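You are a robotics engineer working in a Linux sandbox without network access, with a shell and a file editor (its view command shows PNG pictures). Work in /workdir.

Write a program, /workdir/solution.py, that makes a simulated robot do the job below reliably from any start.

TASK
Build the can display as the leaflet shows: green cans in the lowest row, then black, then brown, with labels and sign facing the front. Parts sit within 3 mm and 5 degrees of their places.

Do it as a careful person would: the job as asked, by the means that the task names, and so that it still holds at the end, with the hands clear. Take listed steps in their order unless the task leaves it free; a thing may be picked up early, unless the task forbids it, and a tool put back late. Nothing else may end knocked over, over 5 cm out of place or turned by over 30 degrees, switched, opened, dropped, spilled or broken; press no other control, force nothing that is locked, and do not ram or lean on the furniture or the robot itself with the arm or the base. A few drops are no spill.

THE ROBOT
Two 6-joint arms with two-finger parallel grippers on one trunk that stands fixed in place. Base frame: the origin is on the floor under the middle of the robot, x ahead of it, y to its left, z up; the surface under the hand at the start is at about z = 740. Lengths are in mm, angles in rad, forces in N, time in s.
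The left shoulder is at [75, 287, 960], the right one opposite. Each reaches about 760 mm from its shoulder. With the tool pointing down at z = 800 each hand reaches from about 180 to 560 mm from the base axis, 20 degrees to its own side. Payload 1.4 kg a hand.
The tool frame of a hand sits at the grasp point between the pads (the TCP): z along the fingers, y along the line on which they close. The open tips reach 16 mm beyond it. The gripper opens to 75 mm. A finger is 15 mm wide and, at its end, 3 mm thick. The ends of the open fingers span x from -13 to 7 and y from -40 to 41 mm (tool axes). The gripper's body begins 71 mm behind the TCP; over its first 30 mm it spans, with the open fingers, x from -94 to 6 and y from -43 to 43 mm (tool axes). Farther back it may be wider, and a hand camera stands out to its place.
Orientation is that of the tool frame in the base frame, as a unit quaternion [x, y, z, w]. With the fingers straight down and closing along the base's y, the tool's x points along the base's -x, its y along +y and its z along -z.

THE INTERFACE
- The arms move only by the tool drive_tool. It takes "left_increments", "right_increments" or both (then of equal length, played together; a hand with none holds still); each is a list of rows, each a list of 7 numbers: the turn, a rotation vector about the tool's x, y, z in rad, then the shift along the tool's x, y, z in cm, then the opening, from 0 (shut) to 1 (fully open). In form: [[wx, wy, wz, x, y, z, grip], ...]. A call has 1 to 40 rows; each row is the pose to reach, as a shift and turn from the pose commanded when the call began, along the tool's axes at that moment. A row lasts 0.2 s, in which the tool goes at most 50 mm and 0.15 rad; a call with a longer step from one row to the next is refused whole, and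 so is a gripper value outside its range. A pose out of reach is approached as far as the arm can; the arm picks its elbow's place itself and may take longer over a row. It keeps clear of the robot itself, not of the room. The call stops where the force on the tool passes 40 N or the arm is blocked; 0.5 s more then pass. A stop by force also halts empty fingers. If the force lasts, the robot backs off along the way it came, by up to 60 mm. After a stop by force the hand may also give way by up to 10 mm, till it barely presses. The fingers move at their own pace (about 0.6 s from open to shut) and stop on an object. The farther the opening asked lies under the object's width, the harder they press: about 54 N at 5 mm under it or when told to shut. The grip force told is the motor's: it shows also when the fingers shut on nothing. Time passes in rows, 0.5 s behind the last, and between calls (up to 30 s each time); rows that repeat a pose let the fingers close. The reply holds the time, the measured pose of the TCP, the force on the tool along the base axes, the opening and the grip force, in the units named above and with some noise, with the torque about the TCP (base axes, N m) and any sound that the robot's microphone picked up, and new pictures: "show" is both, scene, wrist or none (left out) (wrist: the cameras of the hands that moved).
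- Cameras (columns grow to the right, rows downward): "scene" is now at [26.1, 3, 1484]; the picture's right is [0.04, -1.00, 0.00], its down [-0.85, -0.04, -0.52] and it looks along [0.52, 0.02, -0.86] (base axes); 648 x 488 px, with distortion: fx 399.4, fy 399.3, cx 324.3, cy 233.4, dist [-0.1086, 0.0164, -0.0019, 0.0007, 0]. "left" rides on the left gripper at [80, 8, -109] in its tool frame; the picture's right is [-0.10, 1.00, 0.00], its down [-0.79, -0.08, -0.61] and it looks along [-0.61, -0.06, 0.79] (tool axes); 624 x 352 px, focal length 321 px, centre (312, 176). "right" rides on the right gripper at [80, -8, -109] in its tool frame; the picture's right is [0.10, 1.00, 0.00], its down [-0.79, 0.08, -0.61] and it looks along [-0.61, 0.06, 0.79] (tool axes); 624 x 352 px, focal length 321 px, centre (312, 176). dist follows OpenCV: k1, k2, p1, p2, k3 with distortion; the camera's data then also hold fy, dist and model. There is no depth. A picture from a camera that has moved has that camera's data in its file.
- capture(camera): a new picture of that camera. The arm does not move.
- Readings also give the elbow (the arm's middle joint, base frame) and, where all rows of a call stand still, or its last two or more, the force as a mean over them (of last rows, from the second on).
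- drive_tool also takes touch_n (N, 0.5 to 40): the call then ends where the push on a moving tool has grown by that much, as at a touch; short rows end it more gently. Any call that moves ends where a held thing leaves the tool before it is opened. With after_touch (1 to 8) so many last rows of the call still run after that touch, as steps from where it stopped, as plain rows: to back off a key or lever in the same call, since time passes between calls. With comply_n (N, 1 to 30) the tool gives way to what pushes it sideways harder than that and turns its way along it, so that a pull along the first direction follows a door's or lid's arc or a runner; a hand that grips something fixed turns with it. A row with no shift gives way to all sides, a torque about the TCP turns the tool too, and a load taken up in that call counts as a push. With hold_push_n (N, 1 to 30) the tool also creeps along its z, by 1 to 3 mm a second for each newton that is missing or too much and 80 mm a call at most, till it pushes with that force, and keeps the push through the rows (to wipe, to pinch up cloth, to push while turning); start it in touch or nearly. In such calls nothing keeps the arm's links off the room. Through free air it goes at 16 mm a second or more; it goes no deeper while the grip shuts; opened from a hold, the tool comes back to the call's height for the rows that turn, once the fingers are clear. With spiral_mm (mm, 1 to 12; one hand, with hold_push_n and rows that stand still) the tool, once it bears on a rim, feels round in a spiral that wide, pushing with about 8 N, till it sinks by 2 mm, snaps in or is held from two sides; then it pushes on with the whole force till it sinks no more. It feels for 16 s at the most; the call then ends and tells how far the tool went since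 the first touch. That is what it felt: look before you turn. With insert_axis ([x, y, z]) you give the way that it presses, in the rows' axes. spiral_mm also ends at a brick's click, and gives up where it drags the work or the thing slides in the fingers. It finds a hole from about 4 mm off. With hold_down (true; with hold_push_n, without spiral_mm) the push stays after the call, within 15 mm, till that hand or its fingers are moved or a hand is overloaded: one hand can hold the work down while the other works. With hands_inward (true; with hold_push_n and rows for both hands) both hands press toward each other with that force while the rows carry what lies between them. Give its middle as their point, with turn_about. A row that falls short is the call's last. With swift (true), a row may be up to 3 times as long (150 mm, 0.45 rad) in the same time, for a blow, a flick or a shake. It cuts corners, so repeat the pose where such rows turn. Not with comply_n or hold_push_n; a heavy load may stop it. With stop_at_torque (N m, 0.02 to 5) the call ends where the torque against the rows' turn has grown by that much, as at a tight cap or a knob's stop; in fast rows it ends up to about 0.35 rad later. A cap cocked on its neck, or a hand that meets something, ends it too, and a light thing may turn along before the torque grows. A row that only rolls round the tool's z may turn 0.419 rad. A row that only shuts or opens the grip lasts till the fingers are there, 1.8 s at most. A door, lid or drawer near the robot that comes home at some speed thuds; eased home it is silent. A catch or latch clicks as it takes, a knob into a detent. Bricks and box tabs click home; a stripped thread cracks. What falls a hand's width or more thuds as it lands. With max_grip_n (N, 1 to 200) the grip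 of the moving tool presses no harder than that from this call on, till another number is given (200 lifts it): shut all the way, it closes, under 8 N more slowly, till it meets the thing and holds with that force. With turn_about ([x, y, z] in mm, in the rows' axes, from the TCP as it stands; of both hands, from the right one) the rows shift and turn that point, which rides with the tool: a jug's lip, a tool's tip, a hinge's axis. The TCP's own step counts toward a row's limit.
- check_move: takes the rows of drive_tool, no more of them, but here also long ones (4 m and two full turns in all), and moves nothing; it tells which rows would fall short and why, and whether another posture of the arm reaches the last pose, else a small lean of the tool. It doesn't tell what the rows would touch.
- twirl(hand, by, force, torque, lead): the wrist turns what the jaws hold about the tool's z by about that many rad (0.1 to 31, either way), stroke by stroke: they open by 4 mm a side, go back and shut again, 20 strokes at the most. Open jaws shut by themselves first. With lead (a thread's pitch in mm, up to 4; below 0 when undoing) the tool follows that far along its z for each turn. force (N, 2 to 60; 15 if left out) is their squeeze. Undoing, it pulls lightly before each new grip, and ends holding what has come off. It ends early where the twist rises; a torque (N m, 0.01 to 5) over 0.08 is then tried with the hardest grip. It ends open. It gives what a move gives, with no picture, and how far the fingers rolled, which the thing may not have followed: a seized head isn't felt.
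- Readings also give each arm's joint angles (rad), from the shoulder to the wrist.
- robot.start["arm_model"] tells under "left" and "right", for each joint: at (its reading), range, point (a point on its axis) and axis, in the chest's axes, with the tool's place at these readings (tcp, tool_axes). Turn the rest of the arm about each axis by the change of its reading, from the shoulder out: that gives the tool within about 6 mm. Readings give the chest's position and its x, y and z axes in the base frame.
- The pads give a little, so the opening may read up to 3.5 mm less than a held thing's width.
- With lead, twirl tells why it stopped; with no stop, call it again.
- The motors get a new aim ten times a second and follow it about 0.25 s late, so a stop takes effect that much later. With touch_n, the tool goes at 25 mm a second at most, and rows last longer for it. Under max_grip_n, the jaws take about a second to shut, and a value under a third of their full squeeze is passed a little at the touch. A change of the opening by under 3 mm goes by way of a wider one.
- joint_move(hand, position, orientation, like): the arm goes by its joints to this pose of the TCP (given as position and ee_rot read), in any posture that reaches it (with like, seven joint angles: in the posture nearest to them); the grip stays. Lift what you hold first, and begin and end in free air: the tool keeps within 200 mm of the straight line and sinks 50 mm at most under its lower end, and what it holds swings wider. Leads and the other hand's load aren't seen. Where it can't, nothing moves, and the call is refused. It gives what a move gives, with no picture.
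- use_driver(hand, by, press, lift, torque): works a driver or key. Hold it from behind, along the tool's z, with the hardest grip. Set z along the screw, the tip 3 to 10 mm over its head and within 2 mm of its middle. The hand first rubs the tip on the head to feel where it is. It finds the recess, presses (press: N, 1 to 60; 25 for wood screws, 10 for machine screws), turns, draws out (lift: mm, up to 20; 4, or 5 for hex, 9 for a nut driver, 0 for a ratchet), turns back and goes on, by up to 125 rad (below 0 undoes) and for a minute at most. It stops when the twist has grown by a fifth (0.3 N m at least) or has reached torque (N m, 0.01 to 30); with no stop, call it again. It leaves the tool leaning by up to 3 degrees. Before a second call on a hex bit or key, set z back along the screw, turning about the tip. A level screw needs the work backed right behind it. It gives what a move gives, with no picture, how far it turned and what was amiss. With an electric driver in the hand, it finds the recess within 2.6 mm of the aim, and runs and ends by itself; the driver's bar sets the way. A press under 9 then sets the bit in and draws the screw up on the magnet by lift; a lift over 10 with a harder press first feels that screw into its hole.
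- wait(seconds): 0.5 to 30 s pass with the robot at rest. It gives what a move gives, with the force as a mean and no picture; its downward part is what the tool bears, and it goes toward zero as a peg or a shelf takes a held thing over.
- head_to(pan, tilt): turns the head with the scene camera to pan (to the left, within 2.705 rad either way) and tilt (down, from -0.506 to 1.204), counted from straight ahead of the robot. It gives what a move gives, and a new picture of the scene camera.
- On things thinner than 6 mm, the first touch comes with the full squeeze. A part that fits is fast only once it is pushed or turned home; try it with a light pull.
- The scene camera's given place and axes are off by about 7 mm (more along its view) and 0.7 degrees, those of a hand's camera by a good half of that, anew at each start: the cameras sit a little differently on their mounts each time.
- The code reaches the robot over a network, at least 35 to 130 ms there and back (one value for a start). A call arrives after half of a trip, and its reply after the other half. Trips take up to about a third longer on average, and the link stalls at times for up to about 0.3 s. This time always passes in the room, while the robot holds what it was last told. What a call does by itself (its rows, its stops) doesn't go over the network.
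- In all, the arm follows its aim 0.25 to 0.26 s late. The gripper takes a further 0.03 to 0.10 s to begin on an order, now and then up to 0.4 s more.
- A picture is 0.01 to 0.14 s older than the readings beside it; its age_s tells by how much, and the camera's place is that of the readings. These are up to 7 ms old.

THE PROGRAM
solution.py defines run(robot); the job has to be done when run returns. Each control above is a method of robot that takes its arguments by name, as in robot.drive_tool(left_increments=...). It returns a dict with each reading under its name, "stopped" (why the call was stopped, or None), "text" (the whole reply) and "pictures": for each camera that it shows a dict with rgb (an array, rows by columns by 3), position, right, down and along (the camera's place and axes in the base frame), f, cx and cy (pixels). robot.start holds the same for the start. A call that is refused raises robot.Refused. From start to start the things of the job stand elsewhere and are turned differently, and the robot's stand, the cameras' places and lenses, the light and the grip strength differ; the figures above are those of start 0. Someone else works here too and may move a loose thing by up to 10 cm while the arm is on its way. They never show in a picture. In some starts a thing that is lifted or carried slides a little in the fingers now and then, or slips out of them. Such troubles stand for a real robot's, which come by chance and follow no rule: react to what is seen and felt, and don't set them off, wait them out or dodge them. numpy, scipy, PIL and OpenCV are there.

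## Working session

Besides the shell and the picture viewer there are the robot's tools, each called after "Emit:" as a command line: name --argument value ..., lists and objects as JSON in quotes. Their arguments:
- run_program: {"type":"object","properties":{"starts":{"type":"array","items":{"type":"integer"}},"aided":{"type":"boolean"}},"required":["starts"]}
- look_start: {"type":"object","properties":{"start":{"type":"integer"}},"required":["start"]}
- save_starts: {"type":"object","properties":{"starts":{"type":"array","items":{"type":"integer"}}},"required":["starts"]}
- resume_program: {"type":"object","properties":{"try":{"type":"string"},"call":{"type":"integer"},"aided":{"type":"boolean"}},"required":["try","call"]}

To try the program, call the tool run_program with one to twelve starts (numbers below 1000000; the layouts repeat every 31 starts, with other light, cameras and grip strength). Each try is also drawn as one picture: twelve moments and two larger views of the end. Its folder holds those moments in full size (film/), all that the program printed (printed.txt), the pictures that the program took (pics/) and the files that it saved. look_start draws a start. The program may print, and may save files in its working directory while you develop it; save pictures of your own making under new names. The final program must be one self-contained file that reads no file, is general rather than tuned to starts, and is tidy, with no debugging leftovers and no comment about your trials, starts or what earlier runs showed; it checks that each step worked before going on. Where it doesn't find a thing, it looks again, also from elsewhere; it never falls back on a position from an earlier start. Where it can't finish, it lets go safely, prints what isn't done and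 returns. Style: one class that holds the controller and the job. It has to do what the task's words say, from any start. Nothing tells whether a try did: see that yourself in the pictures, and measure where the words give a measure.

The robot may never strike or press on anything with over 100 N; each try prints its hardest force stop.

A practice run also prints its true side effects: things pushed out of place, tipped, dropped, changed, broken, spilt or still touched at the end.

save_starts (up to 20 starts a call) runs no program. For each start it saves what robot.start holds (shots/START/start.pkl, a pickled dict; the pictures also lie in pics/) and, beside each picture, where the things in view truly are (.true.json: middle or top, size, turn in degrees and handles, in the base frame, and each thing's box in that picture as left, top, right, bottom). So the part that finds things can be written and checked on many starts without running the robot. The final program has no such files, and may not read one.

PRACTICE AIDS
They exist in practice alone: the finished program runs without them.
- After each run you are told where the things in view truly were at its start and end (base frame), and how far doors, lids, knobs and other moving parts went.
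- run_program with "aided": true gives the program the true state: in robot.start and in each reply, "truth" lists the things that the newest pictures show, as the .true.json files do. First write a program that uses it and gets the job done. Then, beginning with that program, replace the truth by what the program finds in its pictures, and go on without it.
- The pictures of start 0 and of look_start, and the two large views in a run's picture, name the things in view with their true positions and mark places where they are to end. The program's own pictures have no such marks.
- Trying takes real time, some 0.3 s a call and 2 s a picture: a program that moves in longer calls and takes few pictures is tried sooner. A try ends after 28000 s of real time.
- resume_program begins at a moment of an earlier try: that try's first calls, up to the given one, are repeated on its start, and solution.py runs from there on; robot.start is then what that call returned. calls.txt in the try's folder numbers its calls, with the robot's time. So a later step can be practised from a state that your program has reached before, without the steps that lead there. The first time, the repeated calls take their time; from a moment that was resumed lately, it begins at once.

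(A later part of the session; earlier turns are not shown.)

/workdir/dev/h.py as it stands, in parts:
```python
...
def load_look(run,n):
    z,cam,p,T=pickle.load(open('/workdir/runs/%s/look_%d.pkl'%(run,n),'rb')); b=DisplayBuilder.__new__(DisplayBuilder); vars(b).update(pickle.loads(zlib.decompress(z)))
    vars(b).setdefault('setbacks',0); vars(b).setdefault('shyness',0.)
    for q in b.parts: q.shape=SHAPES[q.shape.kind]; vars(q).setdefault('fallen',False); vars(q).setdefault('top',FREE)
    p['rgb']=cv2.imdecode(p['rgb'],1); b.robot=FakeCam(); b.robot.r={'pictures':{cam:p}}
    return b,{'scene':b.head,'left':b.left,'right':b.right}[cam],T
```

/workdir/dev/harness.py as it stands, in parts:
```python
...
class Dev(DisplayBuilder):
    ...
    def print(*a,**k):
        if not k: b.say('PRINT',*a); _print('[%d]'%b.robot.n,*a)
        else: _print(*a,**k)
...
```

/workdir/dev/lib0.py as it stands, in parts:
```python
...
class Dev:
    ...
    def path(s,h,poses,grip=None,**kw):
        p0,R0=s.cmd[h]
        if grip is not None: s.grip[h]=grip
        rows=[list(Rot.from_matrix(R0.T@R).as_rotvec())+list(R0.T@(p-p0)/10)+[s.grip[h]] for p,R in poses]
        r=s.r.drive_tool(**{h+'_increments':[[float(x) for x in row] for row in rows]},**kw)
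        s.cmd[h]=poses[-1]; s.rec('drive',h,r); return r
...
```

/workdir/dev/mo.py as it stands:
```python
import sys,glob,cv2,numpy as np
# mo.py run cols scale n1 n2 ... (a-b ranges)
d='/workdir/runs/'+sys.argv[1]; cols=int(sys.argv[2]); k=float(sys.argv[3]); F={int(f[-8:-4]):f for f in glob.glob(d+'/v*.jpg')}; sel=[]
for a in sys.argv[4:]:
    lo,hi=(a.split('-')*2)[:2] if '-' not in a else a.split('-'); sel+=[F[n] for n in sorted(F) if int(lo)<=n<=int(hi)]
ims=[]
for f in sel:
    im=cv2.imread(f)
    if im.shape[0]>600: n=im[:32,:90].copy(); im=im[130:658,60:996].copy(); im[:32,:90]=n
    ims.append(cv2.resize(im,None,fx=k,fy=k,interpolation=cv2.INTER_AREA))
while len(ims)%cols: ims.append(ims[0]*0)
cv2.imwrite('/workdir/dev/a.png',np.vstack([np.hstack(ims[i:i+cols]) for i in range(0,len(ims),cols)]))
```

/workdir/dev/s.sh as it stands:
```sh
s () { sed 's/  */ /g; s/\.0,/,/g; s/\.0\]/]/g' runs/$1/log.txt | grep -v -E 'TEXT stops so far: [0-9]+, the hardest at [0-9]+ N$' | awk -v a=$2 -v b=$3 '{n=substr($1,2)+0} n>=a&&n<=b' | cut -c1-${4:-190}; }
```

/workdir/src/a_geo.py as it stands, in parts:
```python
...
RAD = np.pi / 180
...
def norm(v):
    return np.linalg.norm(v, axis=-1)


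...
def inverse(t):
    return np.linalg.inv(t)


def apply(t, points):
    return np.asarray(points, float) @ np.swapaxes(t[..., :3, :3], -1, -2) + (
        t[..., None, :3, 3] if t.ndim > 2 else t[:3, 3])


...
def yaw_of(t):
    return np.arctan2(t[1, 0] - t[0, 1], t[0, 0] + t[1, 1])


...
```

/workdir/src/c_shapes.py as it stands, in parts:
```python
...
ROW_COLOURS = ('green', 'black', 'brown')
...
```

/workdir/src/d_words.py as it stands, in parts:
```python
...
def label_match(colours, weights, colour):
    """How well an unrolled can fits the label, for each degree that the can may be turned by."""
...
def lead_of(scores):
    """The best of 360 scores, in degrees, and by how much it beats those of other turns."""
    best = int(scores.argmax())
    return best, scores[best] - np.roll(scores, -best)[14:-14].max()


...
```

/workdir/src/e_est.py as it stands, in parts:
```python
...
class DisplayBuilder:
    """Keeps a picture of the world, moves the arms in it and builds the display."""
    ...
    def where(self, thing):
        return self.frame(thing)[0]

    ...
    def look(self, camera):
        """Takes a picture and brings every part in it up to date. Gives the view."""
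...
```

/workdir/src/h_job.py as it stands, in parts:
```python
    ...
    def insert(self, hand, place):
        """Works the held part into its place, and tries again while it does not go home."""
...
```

View /workdir/dev/a.png

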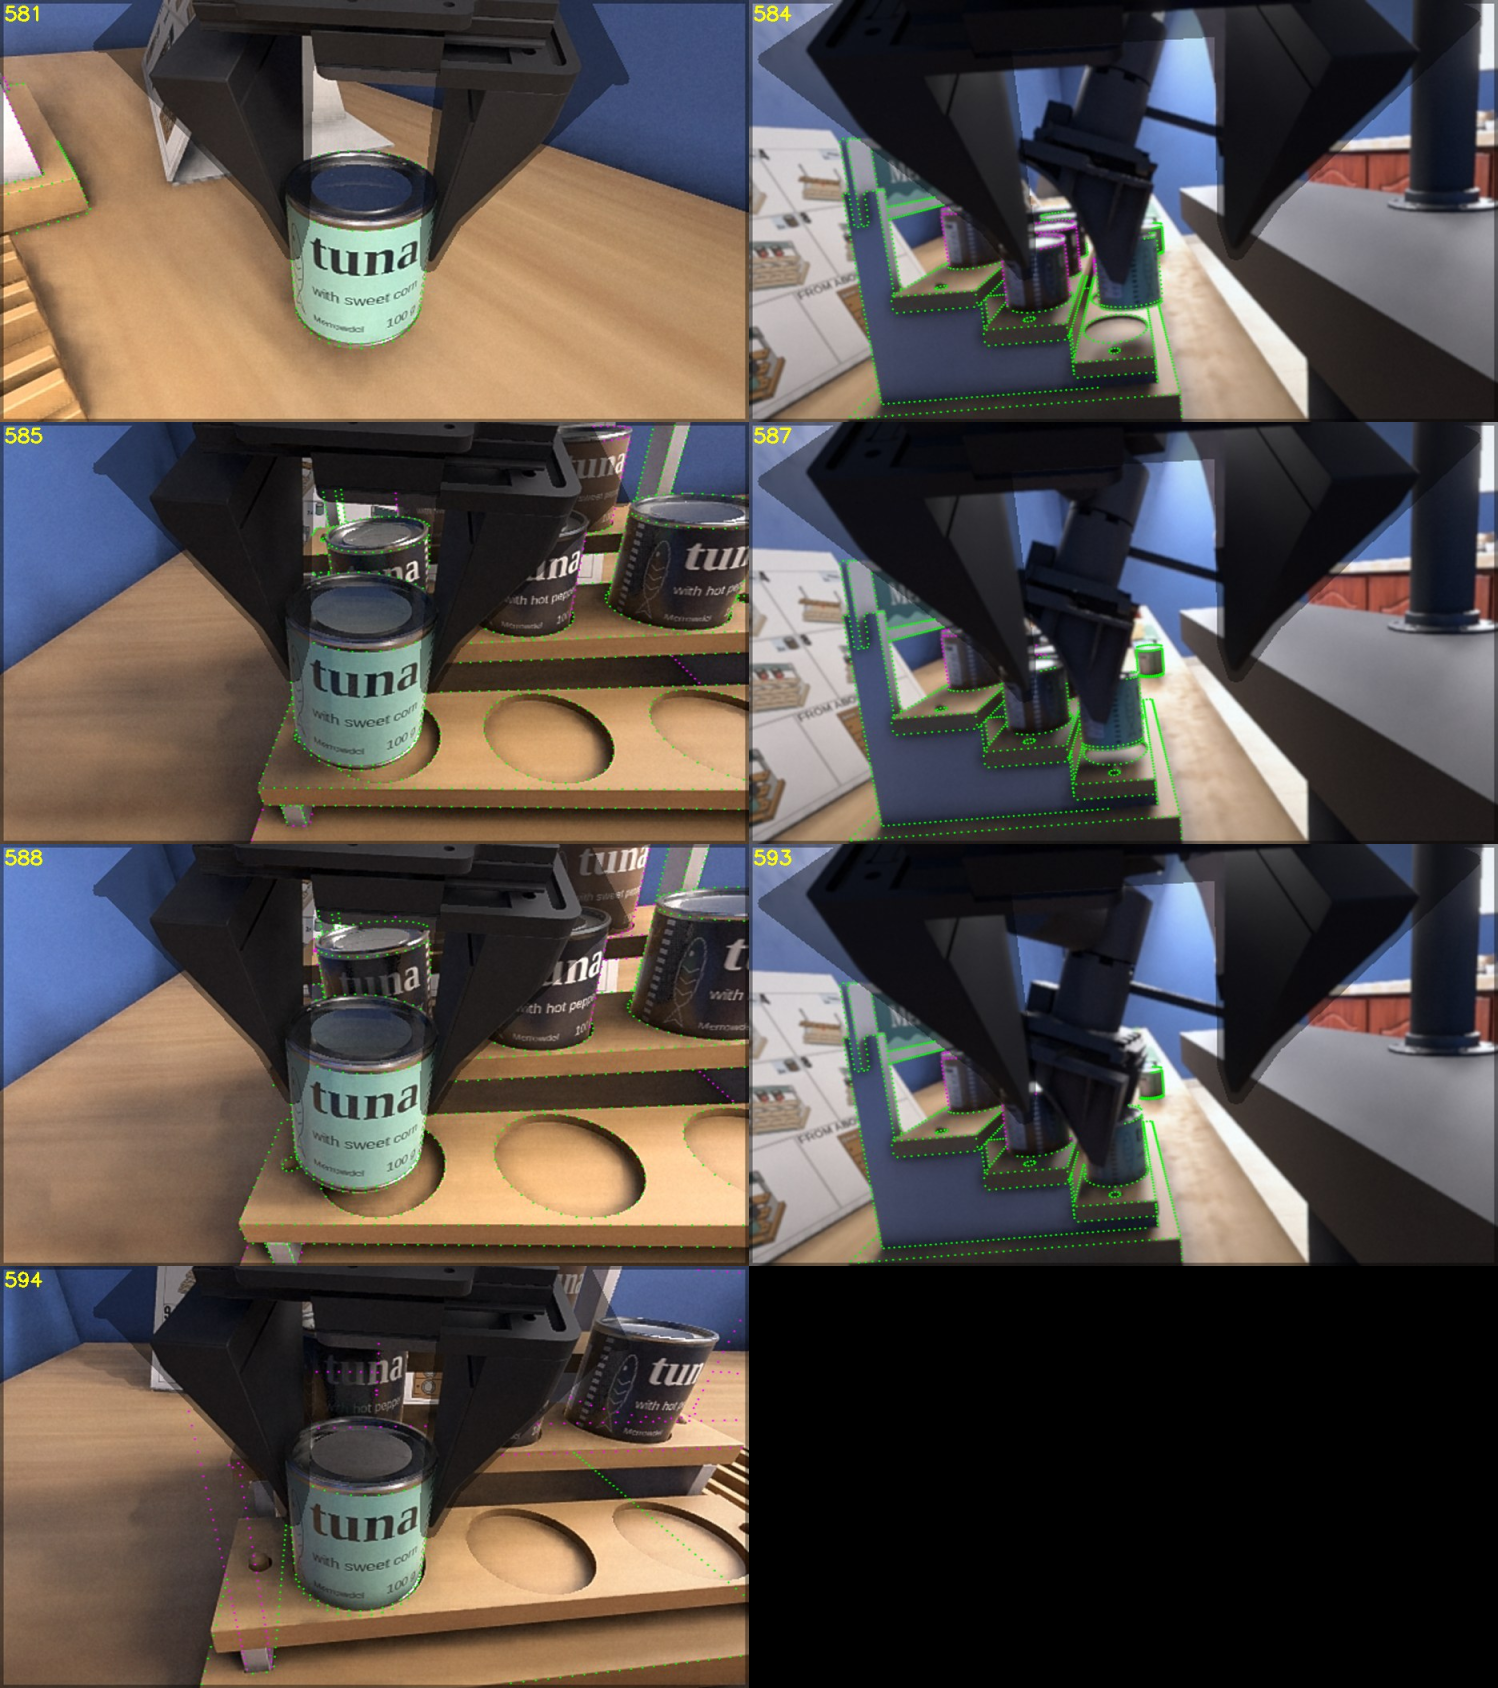

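```bash
cd /workdir; cat dev/h.py; cat src/d_words.py; . dev/s.sh; s 041_start100 0 60 260 | grep -E 'surveyed|locate'; python - <<'E'
import sys,glob,re; sys.path.insert(0,'dev')
from h import *
ns=sorted(int(re.findall(r'look_(\d+)',f)[0]) for f in glob.glob('runs/041_start100/look_*.pkl'))
last=None
for n in ns:
    if n>596: break
    b,c,T=load_look('041_start100',n)
    if b.base is not None and b.base.front!=last: print(n,c.name,'%.3f'%b.base.front,end='; '); last=b.base.front
E
```

```text
import glob,pickle,sys,time,cv2,numpy as np
exec(''.join(open(f).read() for f in sorted(glob.glob('/workdir/src/*.py'))))
np.set_printoptions(precision=2,suppress=True,linewidth=200)
NAMES={'display base':'base','stepped side':'side','three-well shelf':'long row','two-well shelf':'short row','header sign':'sign'}
def truth_parts(T):
    return [(NAMES.get(t['name'],'can'),flat(*t['centre'][:2],t['yaw']*RAD,t['foot_top_z'][0]),t['name']) for t in T if t['name'] in NAMES or 'slim' in t['name']]
def compare(b,T):
    o=[]
    for p in b.parts:
        w=b.where(p); c=[t for k,t,n in truth_parts(T) if k==p.shape.kind]
        t=min(c,key=lambda t:norm(t[:3,3]-w[:3,3])); o.append('%s%d(%.0f,%.0f,%.0f)'%(p.shape.kind[:2],p.number,*(w-t)[:2,3],0 if p.shape.round else wrap(yaw_of(w)-yaw_of(t),np.pi)/RAD))
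    return ' '.join(o)
def draw(b,v,s=1.5,parts=None):
    im=cv2.resize(np.clip(v.image*np.where(v.mask,1,.6)[...,None],0,255).astype(np.uint8)[:,:,::-1],None,fx=s,fy=s,interpolation=cv2.INTER_CUBIC); C=b.where(v); vars(v).pop('solids',None)
    for p in b.parts if parts is None else parts:
        if p.lost: continue
        t=b.where(p); e=b.visible_edges(v,C,p.shape,t,p); col=(0,255,0) if p.number in getattr(v,'seen',[]) else (0,0,255) if p.number in getattr(v,'missed',[]) else (255,0,255)
        for u in project(v,apply(inverse(C)@t,e[:,0])): cv2.circle(im,tuple(np.round(((u+.5)*s-.5)*16).astype(int)),11,col,-1,cv2.LINE_AA,4)
    return im[::-1,::-1].copy() if v.parent is not None else im
def montage(ims,cols,out='/workdir/dev/a.png'):
    H=max(i.shape[0] for i in ims);W=max(i.shape[1] for i in ims); ims=[cv2.copyMakeBorder(i,0,H-i.shape[0],0,W-i.shape[1],0) for i in ims]
    while len(ims)%cols: ims.append(ims[0]*0)
    cv2.imwrite(out,np.vstack([np.hstack(ims[i:i+cols]) for i in range(0,len(ims),cols)]))
import zlib,os
class FakeCam:
    def capture(s,camera): return s.r
def load_look(run,n):
    z,cam,p,T=pickle.load(open('/workdir/runs/%s/look_%d.pkl'%(run,n),'rb')); b=DisplayBuilder.__new__(DisplayBuilder); vars(b).update(pickle.loads(zlib.decompress(z)))
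    vars(b).setdefault('setbacks',0); vars(b).setdefault('shyness',0.)
    for q in b.parts: q.shape=SHAPES[q.shape.kind]; vars(q).setdefault('fallen',False); vars(q).setdefault('top',FREE)
    p['rgb']=cv2.imdecode(p['rgb'],1); b.robot=FakeCam(); b.robot.r={'pictures':{cam:p}}
    return b,{'scene':b.head,'left':b.left,'right':b.right}[cam],T


# ------------------------------------------------------------------ print: labels, strip and sign

LABEL_HEIGHTS = np.arange(8.0, 49.0, 2.0)
LABEL_NORMALS = -spin(Z, np.arange(360) * RAD)[:, :3, Y]
# Patches of the label: from and to degrees right of its front, from and to height, how fully covered.
LABEL_INK = ((-82, -73, 3, 52, 0.5), (70, 79, 3, 52, 0.5), (-29, 52, 34, 45, 0.3), (-28, -23, 34, 47, 0.9),
             (-13, -8, 34, 45, 0.9), (-1, 4, 34, 45, 0.9), (11, 16, 34, 45, 0.9), (24, 29, 34, 45, 0.9),
             (35, 39, 34, 39, 0.8), (46, 51, 34, 45, 0.9), (-31, 57, 22, 26, 0.35), (-31, 10, 9, 12, 0.25),
             (29, 60, 9, 12, 0.25), (-59, -57, 22, 42, 0.25), (-43, -41, 22, 42, 0.25), (-54, -46, 9, 20, 0.15))
LABEL_WHITE = ((-152, -101, 10, 46, 0.8), (92, 137, 12, 43, 1.0), (99, 130, 21, 38, 0.3))
# The channel that shows the print best, and how bright paper and ink are in it.
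LABEL_TONES = {'green': (0, 0.55, 0.15), 'black': (2, 0.25, 0.9), 'brown': (2, 0.35, 0.8)}


def label_picture(colour):
    _, paper, ink = LABEL_TONES[colour]
    picture = np.full((len(LABEL_HEIGHTS), 360), paper)
    for patches, tone in ((LABEL_INK, ink), (LABEL_WHITE, 1.0)):
        for left, right, low, high, cover in patches:
            rows = (LABEL_HEIGHTS >= low) & (LABEL_HEIGHTS <= high)
            picture[np.ix_(rows, np.arange(left, right + 1))] = paper + cover * (tone - paper)
    return gaussian_filter(picture, (0.5, 1.5), mode=('nearest', 'wrap'))


def detail_of(picture, weights):
    """An unrolled can without its shading."""
    picture = np.log(picture)
    mean, total = (gaussian_filter(a, (3, 14), mode=('nearest', 'wrap')) for a in (picture * weights, weights))
    return picture - mean / (total + 1e-6)


def label_match(colours, weights, colour):
    """How well an unrolled can fits the label, for each degree that the can may be turned by."""
    def correlate(a, b):
        return np.fft.irfft((np.fft.rfft(a) * np.conj(np.fft.rfft(b))).sum(axis=0))

    seen = detail_of(colours[..., LABEL_TONES[colour][0]], weights)
    model = detail_of(label_picture(colour), np.ones_like(weights))
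    return correlate(seen * weights, model) / np.sqrt(
        ((seen ** 2 * weights).sum() + 1) * (correlate(weights, model ** 2) + 0.01 * weights.sum()))


def label_tones(colours, weights, turn):
    """How green and how brown a can is: by its paper, and by the print's contrast in red and blue."""
    picture = np.roll(label_picture('black'), turn, axis=1)
    paper = (gaussian_filter(picture, (0.7, 3), mode=('nearest', 'wrap')) < 0.3) & (weights > 0)
    red, green, blue = np.log(np.median(colours[paper if paper.any() else weights > 0], axis=0))
    model = detail_of(picture, weights) * weights
    in_red, in_blue = (abs((detail_of(colours[..., channel], weights) * model).sum()) for channel in (0, 2))
    return np.array([green - red, 1.5 * red - blue - 1.5 * min(in_red / (in_blue + 1e-6), 1.0)])


def lead_of(scores):
    """The best of 360 scores, in degrees, and by how much it beats those of other turns."""
    best = int(scores.argmax())
    return best, scores[best] - np.roll(scores, -best)[14:-14].max()


# ------------------------------------------------------------------ the room

LEAFLET_HALF, LEAFLET_HEIGHT = 216.0, 380.0
TRUNK = [((-300, -425, 0), (172, 425, 853)), ((-300, -90, 0), (90, 90, 1600)),
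         ((30, 242, 850), (120, 332, 1005)), ((30, -332, 850), (120, -242, 1005))]
FLOOR_PLAN = np.stack(np.meshgrid(np.arange(150, 850, 2.5), np.arange(-650, 700, 2.5), TABLE, indexing='ij'), axis=-1)[:, :, 0]


def cells_of(points):
    """The rows and columns of FLOOR_PLAN that points lie over."""
    cells = np.round((points[..., :2] - FLOOR_PLAN[0, 0, :2]) / 2.5).astype(int)
    return tuple(np.moveaxis(np.clip(cells, 0, np.array(FLOOR_PLAN.shape[:2]) - 1), -1, 0))


def find_room(view, camera):
    """The x of the table's front edge, the y of its left edge and the leaflet's foot, if it shows."""
    step, low = 2.5, np.array([100.0, -400.0])
    image, mask = from_above(view, camera, TABLE, low, (1000, 750), step)
    xs, ys = (low[i] + step * np.arange(size) for i, size in enumerate(image.shape[1::-1]))
    warmth = np.log(image[..., 0] + 10) - np.log(image[..., 2] + 10)
    middle_x, middle_y = (xs > 320) & (xs < 620), (ys > 0) & (ys < 400)
    wood = (warmth > 0.6 * np.median(warmth[middle_y][:, middle_x])) & (mask > 0)
    front = xs[(xs < 400) & (wood[middle_y].mean(axis=0) < 0.45)].max(initial=150.0) + 8
    left = ys[(ys > 300) & (wood[:, (xs > 280) & (xs < 820)].mean(axis=1) < 0.2)].min(initial=750.0)
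    grid = np.stack([*np.meshgrid(*[step * np.arange(-104, 105)] * 2), np.zeros((209, 209))], axis=-1)
    best, leaflet = 0.55, None
    for yaw in np.arange(-24, 25, 2) * RAD:
        behind, beside = np.moveaxis(apply(spin(Z, -yaw), grid)[..., :2], -1, 0)
        sheet = (behind > 0) & (behind < 25) & (np.abs(beside) < LEAFLET_HALF)
        round_it = (behind > -15) & (behind < 25) & (np.abs(beside) < LEAFLET_HALF + 20) & ~sheet
        merit = cv2.filter2D(wood.astype(np.float32), -1, round_it / round_it.sum() - sheet / sheet.sum())
        merit *= (xs > 500) & (xs < 830)
        row, column = np.unravel_index(merit.argmax(), merit.shape)
        if merit[row, column] > best:
            best, leaflet = merit[row, column], flat(xs[column], ys[row], yaw)
    return front, left, leaflet
[34 95s] surveyed 15 room 190 452 sign6:0.54 can7:0.83 can8:0.01 can9:0.40 can10:0.92 can11:0.71 can12:0.53 can13:0.40 can14:0.32 black green green brown brown black black green
[35 95s] locate base0 [273.4 17. 740. ]
[36 95s] located base0 est [273.3 16.9 740. ] yaw 81.1 tilt 0.0 TRUE [277, 23, 752] -99.0 0 z[740, 765] top 10000.00
5 scene 0.000; 
```

```bash
cd /workdir; . dev/s.sh; s 041_start100 0 140 200 | grep -v -E 'look|shut|lined'; ls runs/041_start100/v00[0-3]* | tr '\n' ' '; python dev/mo.py 041_start100 3 0.55 5-36; grep -n "marks\|print_size\|plain" src/c_shapes.py
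```

```text
[34 95s] surveyed 15 room 190 452 sign6:0.54 can7:0.83 can8:0.01 can9:0.40 can10:0.92 can11:0.71 can12:0.53 can13:0.40 can14:0.32 black green green brown brown black black green
[34 95s] STEP set_base
[35 95s] locate base0 [273.4 17. 740. ]
[36 95s] located base0 est [273.3 16.9 740. ] yaw 81.1 tilt 0.0 TRUE [277, 23, 752] -99.0 0 z[740, 765] top 10000.00
[36 95s] shunt long2 [365.3 332.3] 89 tilt 0
[36 95s] reach left long2 est [349.9 318. 740. ] yaw 89.7 tilt 0.0 TRUE [353, 324, 746] -90.0 0 z[740, 752] grasp 2 [ 0. 0. 18.] tilt 0
[48 147s] let go long2 est [363.6 332.2 740.1] yaw 89.0 tilt 0.1 TRUE [366, 338, 746] -91.0 0 z[740, 752]
[49 147s] shunt shor3 [477.6 317.8] 86 tilt 0
[49 147s] reach left shor3 est [461.6 301. 740. ] yaw 87.8 tilt 0.0 TRUE [464, 308, 746] -92.0 0 z[740, 752] grasp 2 [ 0. 0. 18.] tilt 0
[61 168s] let go shor3 est [479. 316.2 740.1] yaw 86.8 tilt 0.3 TRUE [481, 322, 746] -93.0 0 z[740, 752]
[62 168s] reach left base0 est [273.4 17. 740. ] yaw 81.0 tilt 0.0 TRUE [277, 23, 752] -99.0 0 z[740, 765] grasp 56 [127.5 -80. 29.4] tilt 20
[73 187s] drag 12 [366. 15.] 65
[86 201s] dragged base0 est [358.6 18.4 740. ] yaw 62.7 tilt 0.0 TRUE [361, 26, 752] -117.0 0 z[740, 765]
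[87 201s] reach left base0 est [358.1 18.9 740. ] yaw 62.8 tilt 0.0 TRUE [361, 26, 752] -117.0 0 z[740, 765] grasp 78 [127.5 0. 28.4] tilt 40
[98 224s] drag 19 [366. 15.] -10
[117 243s] dragged base0 est [361.1 20.2 740. ] yaw -13.0 tilt 0.0 TRUE [366, 30, 752] 167.0 0 z[740, 765]
[118 243s] reach right base0 est [362.1 21.9 740.1] yaw -13.1 tilt 0.0 TRUE [366, 30, 752] 167.0 0 z[740, 765] grasp 82 [127.5 40. 29.2] tilt 30
[129 274s] drag 21 [366. 0.] -90
runs/041_start100/v0004.jpg runs/041_start100/v0005.jpg runs/041_start100/v0007.jpg runs/041_start100/v0009.jpg runs/041_start100/v0011.jpg runs/041_start100/v0013.jpg runs/041_start100/v0015.jpg runs/041_start100/v0017.jpg runs/041_start100/v0019.jpg runs/041_start100/v0022.jpg runs/041_start100/v0024.jpg runs/041_start100/v0026.jpg runs/041_start100/v0028.jpg runs/041_start100/v0030.jpg runs/041_start100/v0033.jpg runs/041_start100/v0035.jpg runs/041_start100/v0036.jpg runs/041_start100/v0038.jpg 58:    """Boxes are (low corner, high corner). Marks are points of the front that are greener than plain."""
61:    shape = Record(kind=kind, edges=edges, boxes=boxes, kg=kg, pegs=(), slits=(), marks=None, round=False,
67:def front_marks(half, y, heights):
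75:                      marks=front_marks(85, -120, (10, 12.5, 15)), plain=-0.14, print_size=8, symmetric=True,
101:                      marks=front_marks(95, -2.5, (15, 22, 48)), plain=0.05, print_size=40, symmetric=True, pale=True)
```

View /workdir/dev/a.png

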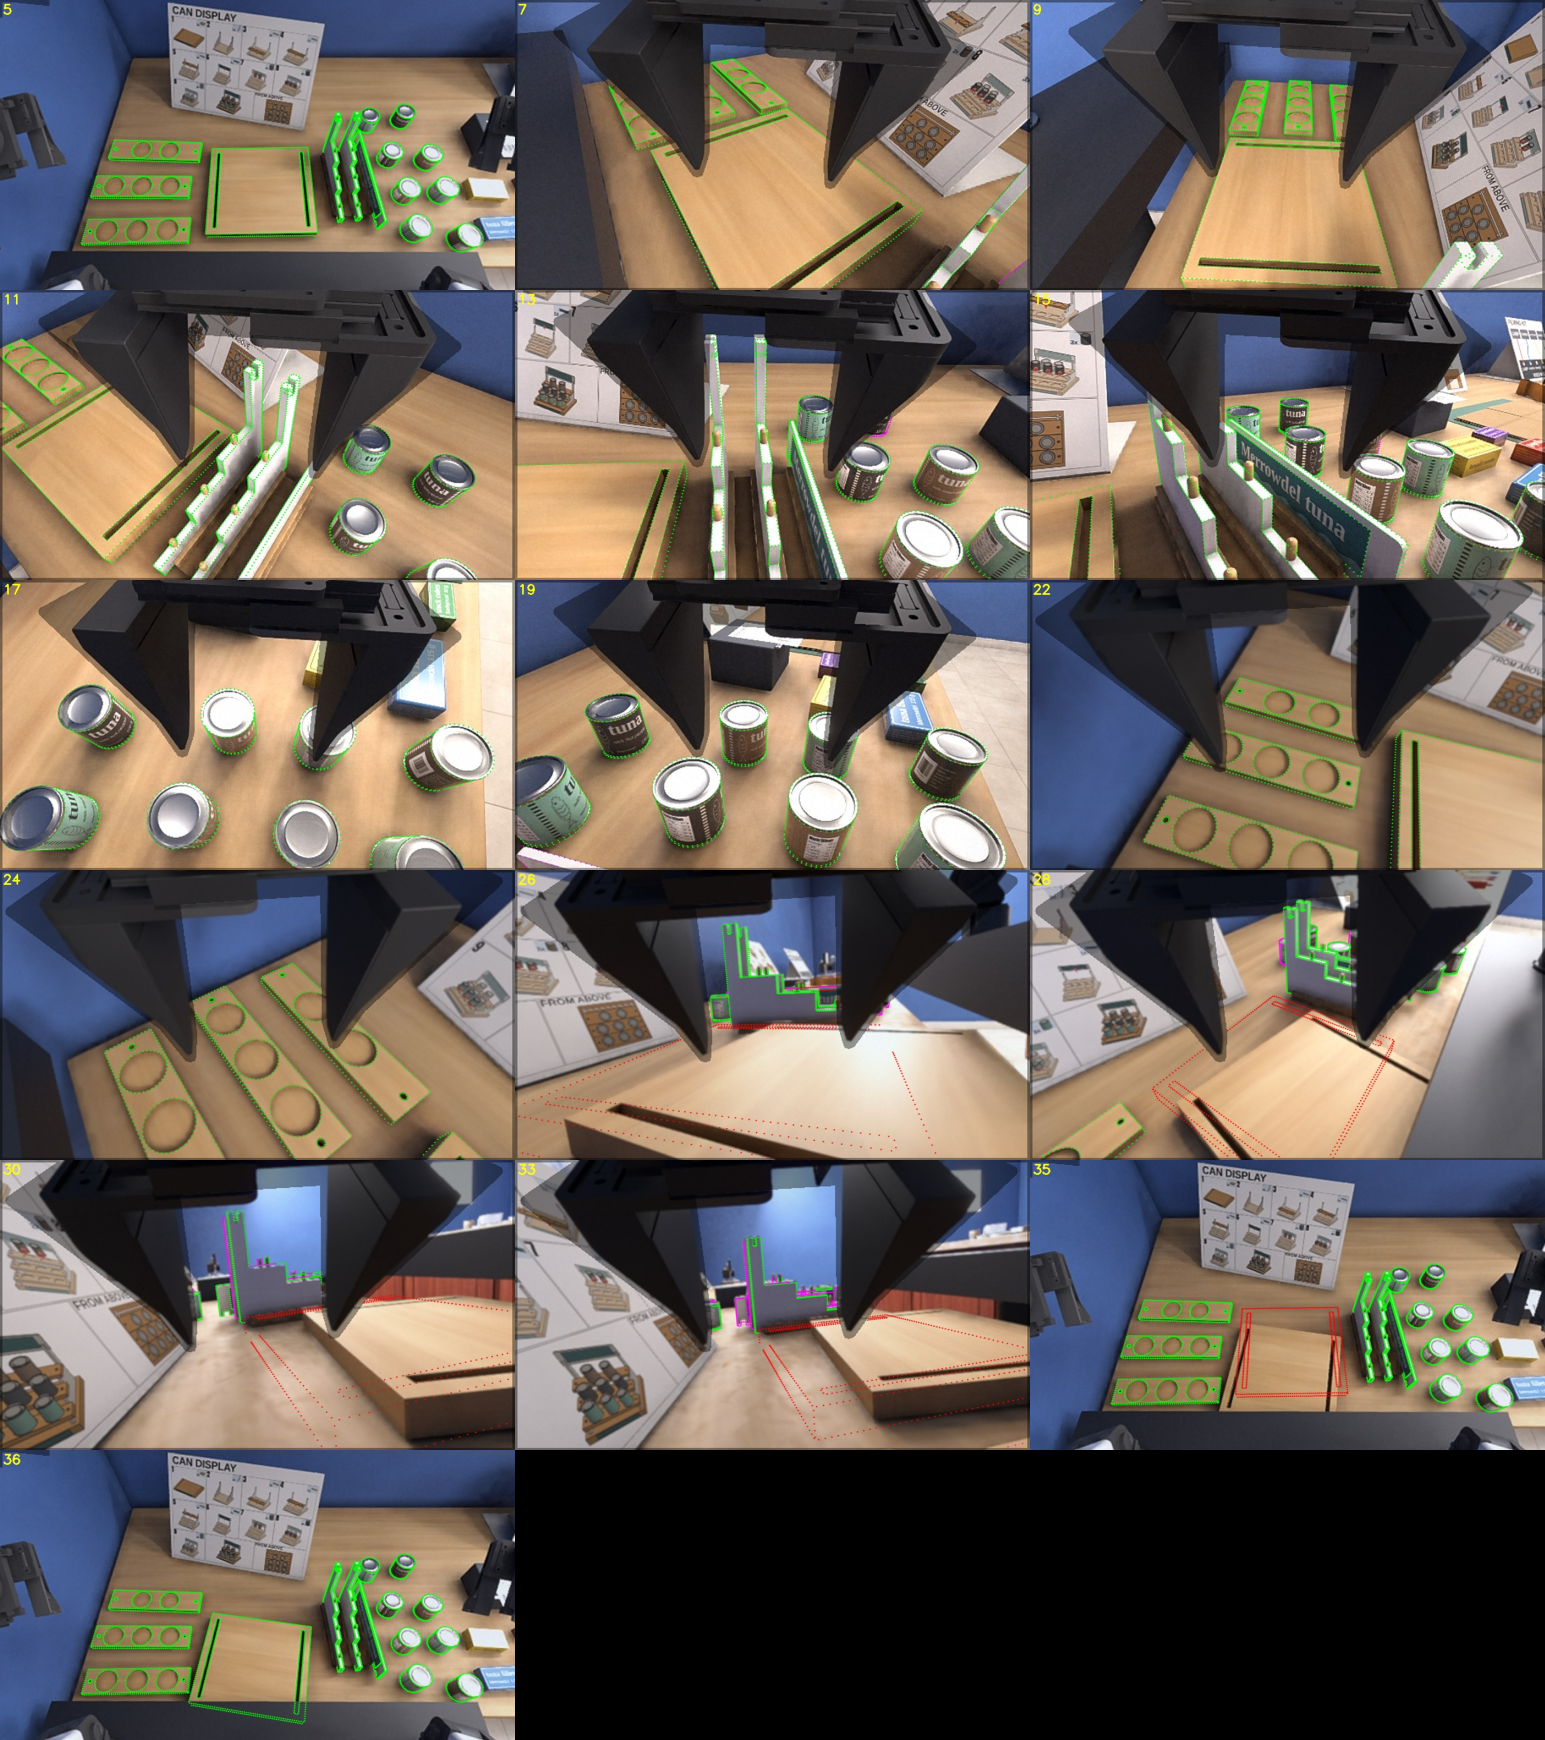

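```bash
cd /workdir; cat > /tmp/t.py <<'E'
import sys,glob,re; sys.path.insert(0,'dev')
from h import *
def rl(s,part,colours,weights,worth):
    if part.number==14:
        sc=max((label_match(colours,weights,c) for c in ROW_COLOURS),key=np.max); t,l=lead_of(sc)
        t0,l0=lead_of(part.label)
        old(s,part,colours,weights,worth)
        print('  n',n,c.name,'w %.0f worth %.2f best %d score %.2f lead %.2f | before max %.2f'%(weights.sum(),worth,(t+180)%360-180,sc.max(),l,l0),'front %.2f'%part.front,'yaw est %.1f'%(yaw_of(s.where(part))/RAD))
    else: old(s,part,colours,weights,worth)
old=DisplayBuilder.read_label; DisplayBuilder.read_label=rl
for n in (567,570,573,575,581,584,585,587,588,593,594):
    if not os.path.exists('runs/041_start100/look_%d.pkl'%n): continue
    b,c,T=load_look('041_start100',n); p=b.parts[14]; y0=yaw_of(b.where(p))/RAD; r0=yaw_of(inverse(b.where(b.right))@b.where(p))/RAD; v=b.look(c)
    t=min([t for t in T if 'slim' in t['name']],key=lambda t:norm(np.array(t['centre'])-apply(b.where(p),p.shape.middle)))
    print(n,c.name,14 in v.seen,'%.1f -> %.1f'%(y0,yaw_of(b.where(p))/RAD),'true',t['yaw'],'inhand %.1f -> %.1f'%(r0,yaw_of(inverse(b.where(b.right))@b.where(p))/RAD))
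E
python /tmp/t.py
```

```text
  n 575 right w 658 worth 1.96 best 2 score 0.62 lead 0.24 | before max 0.67 front 0.77 yaw est -47.4
575 right True -48.5 -> -47.4 true -47.0 inhand -89.0 -> -88.6
  n 581 right w 832 worth 2.77 best 1 score 0.61 lead 0.22 | before max 0.23 front 0.76 yaw est -46.5
581 right True -47.5 -> -46.5 true -47.0 inhand -90.2 -> -87.1
  n 584 left w 826 worth 1.40 best 10 score 0.35 lead 0.10 | before max 0.76 front 0.19 yaw est -90.0
584 left True -90.1 -> -90.0 true -91.0 inhand -87.1 -> -87.3
  n 585 right w 835 worth 2.78 best 0 score 0.56 lead 0.20 | before max 0.19 front 0.68 yaw est -90.1
585 right True -90.0 -> -90.1 true -91.0 inhand -87.3 -> -87.3
  n 587 left w 839 worth 1.39 best 13 score 0.42 lead 0.12 | before max 0.68 front 0.35 yaw est -77.9
587 left True -89.9 -> -77.9 true -90.0 inhand -87.3 -> -75.4
  n 588 right w 836 worth 2.79 best -13 score 0.56 lead 0.13 | before max 0.35 front 0.25 yaw est -77.8
588 right True -77.9 -> -77.8 true -90.0 inhand -75.4 -> -75.5
  n 593 left w 842 worth 1.34 best 1 score 0.34 lead 0.01 | before max 0.25 front 0.23 yaw est -90.1
593 left True -90.1 -> -90.1 true -103.0 inhand -75.5 -> -75.6
  n 594 right w 854 worth 2.82 best -13 score 0.54 lead 0.12 | before max 0.23 front 0.13 yaw est -103.2
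594 right True -90.1 -> -103.2 true -103.0 inhand -75.6 -> -88.9
```

```bash
cd /workdir; . dev/s.sh; s 041_start105 0 2000 200 | grep -A14 'STEP sign' | head -24; echo; s 041_start111 0 2000 200 | grep -A200 'STEP sign' | grep -v -E 'look|shut|lined' | head -50; cat dev/why.py
```

```text
[315 585s] STEP sign
[319 596s] look right 7 seen; sign6*0.40/0.00/9
[321 602s] look right 5 seen; sign6*0.43/0.14/7
[324 616s] look left 3 seen; sign6*0.42/0.20/1 can10*0.49/1.00/0 can11*0.35/0.06/3
[327 627s] look right 7 seen; sign6*0.37/0.02/2
[329 633s] look right 3 seen; sign6*0.44/0.04/4
[329 633s] PRINT Setback: no sign is within reach
[330 633s] look scene 10 seen; side5*0.33/1.00/0
[332 642s] look right 7 seen; sign6*0.36/0.01/4
[334 648s] look right 3 seen; sign6*0.44/0.03/3
[337 662s] look left 3 seen; sign6*0.41/0.17/1 can10*0.42/1.00/1 can11*0.34/0.06/0
[340 674s] look right 7 seen; sign6*0.39/0.00/2
[342 680s] look right 4 seen; sign6*0.40/0.04/1 base0*0.46/1.00/1
[342 680s] PRINT Setback: no sign is within reach
[343 680s] look scene 11 seen; can14*0.26/0.02/0

[513 895s] STEP sign
[514 895s] PRINT Setback: no sign is within reach
[515 895s] PRINT Setback: no sign is within reach
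[516 895s] PRINT Setback: no sign is within reach
[517 895s] PRINT Setback: no sign is within reach
[518 895s] PRINT Setback: no sign is within reach
[519 895s] PRINT Setback: no sign is within reach
[520 895s] PRINT Setback: no sign is within reach
[521 895s] PRINT Setback: no sign is within reach
[522 895s] PRINT Setback: no sign is within reach
[523 895s] PRINT Setback: no sign is within reach
[524 895s] PRINT Setback: no sign is within reach
[525 895s] PRINT Setback: no sign is within reach
[526 895s] PRINT Setback: no sign is within reach
[527 895s] PRINT Setback: no sign is within reach
[529 923s] PRINT Not done: sign, brown can 1 of the top row, brown can 2 of the top row, black can 1 of the middle row, black can 2 of the middle row, black can 3 of the middle row, green can 1 of the
exec(open('/workdir/dev/h.py').read())
def load_snap(run,n):
    b=DisplayBuilder.__new__(DisplayBuilder); vars(b).update(pickle.load(open('/workdir/runs/%s/snap_%d.pkl'%(run,n),'rb')))
    for q in b.parts: q.shape=SHAPES[q.shape.kind]
    return b
if __name__=='__main__':
  for run,n in (('037_start9',492),('037_start7',488),('037_start1',390)):
    b=load_snap(run,n); p,=[q for q in b.parts if q.fallen and q.shape.round]; t=b.where(p); G=GRASPS['can']
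    print(run,apply(t,p.shape.middle),t[:3,Z],'top',p.top,'base',b.where(b.base)[:3,3],'front',b.room.front)
    print([np.round(b.where(q)[:2,3]) for q in b.loose('can')])
    for h in b.hands:
        a=b.grasp_costs(h,p,t); f=b.grasp_costs(h,p,t,solids=[]); g=b.grasp_costs(h,p,t,solids=b.obstacles(*b.loose('can')))
        print(h.name,'ok',np.isfinite(a).sum(),'no solids',np.isfinite(f).sum(),'no cans',np.isfinite(g).sum(), sorted(set(np.round(180-np.array([tilt_of(x) for x in G.tools[np.isfinite(a)]])/RAD))))
    for lying in (False,True):
        t0=time.time(); r=b.find_spot(p,b.display_zone(),lying=lying); print(lying,r[0],len(b.free_spots(p,b.display_zone(),lying)),time.time()-t0)
    z=b.zone_for(p); print('zone',z and [q.number for q in b.in_zone(z)],p.number)
```

```bash
cd /workdir; . dev/s.sh; s 041_start105 0 2000 200 | grep -E 'sign' | head -24;  python dev/mo.py 041_start105 3 0.55 5 11 13 316-330
```

```text
[33 85s] surveyed 15 room 196 515 base0:0.19 sign6:0.57 can7:0.62 can8:0.30 can9:0.45 can10:0.17 can11:0.28 can12:0.32 can13:0.66 can14:0.79 black green black green brown brown black green
[34 85s] look scene 9 seen; sign6*0.27/0.08/0
[83 167s] look scene 10 seen; sign6*0.12/1.00/2 side5*0.36/1.00/0 side4*0.37/0.09/0
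[110 217s] look scene 13 seen; sign6*0.18/1.00/3
[201 360s] look scene 10 seen; side5*0.19/0.02/5 sign6*0.01/1.00/0 can9*0.47/1.00/0
[213 389s] look left 6 seen; side5:0.86/1.00/1 sign6*0.34/0.04/2 can10*0.32/0.03/4
[217 394s] look left 5 seen; side5:0.84/1.00/0 sign6*0.30/0.07/2 can10*0.40/1.00/0
[220 401s] look left 4 seen; side5:0.87/1.00/1 sign6*0.41/0.11/2 can10*0.47/1.00/0 can11*0.39/0.25/0
[223 406s] look left 5 seen; side5:0.85/1.00/1 sign6*0.32/0.07/2 can10*0.34/1.00/0 can11*0.39/1.00/0
[227 411s] look left 5 seen; sign6*0.32/0.02/9 can10*0.49/0.24/0 can11*0.42/1.00/0
[243 452s] look left 4 seen; long2:0.90/1.00/0 sign6*0.08/0.02/12
[247 456s] look left 3 seen; long2:0.90/1.00/0 sign6*0.16/0.01/20
[251 462s] look left 3 seen; long2:0.87/1.00/0 sign6*0.17/0.03/1 can10*0.49/1.00/4
[254 465s] look left 3 seen; long2:0.87/1.00/1 sign6*0.41/0.02/1
[258 470s] look left 3 seen; sign6*0.17/0.01/7 can10*0.46/0.13/6 can11*0.33/0.10/4
[272 510s] look left 4 seen; long1:0.82/1.00/1 sign6*0.40/0.08/11
[276 514s] look left 4 seen; long1:0.78/1.00/0 sign6*0.36/0.18/2
[280 519s] look left 4 seen; long1:0.77/1.00/1 sign6*0.43/1.00/1
[287 527s] look left 5 seen; sign6*0.34/0.10/6 can10*0.38/1.00/1 can11*0.24/0.01/4
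[301 567s] look left 6 seen; shor3:0.86/1.00/0 sign6*0.44/0.01/1 can8*0.47/0.07/1
[305 573s] look left 5 seen; shor3:0.90/1.00/1 sign6*0.43/1.00/1
[308 576s] look left 4 seen; shor3:0.91/1.00/0 sign6*0.70/0.03/14 can11*0.38/0.09/0 can9*0.36/0.12/1
[311 580s] look left 3 seen; shor3:0.87/1.00/1 sign6*0.74/0.01/6 can11*0.43/0.17/1 can9*0.41/0.07/4
[315 585s] look left 9 seen; sign6*0.44/1.00/0 can10*0.41/1.00/0
```

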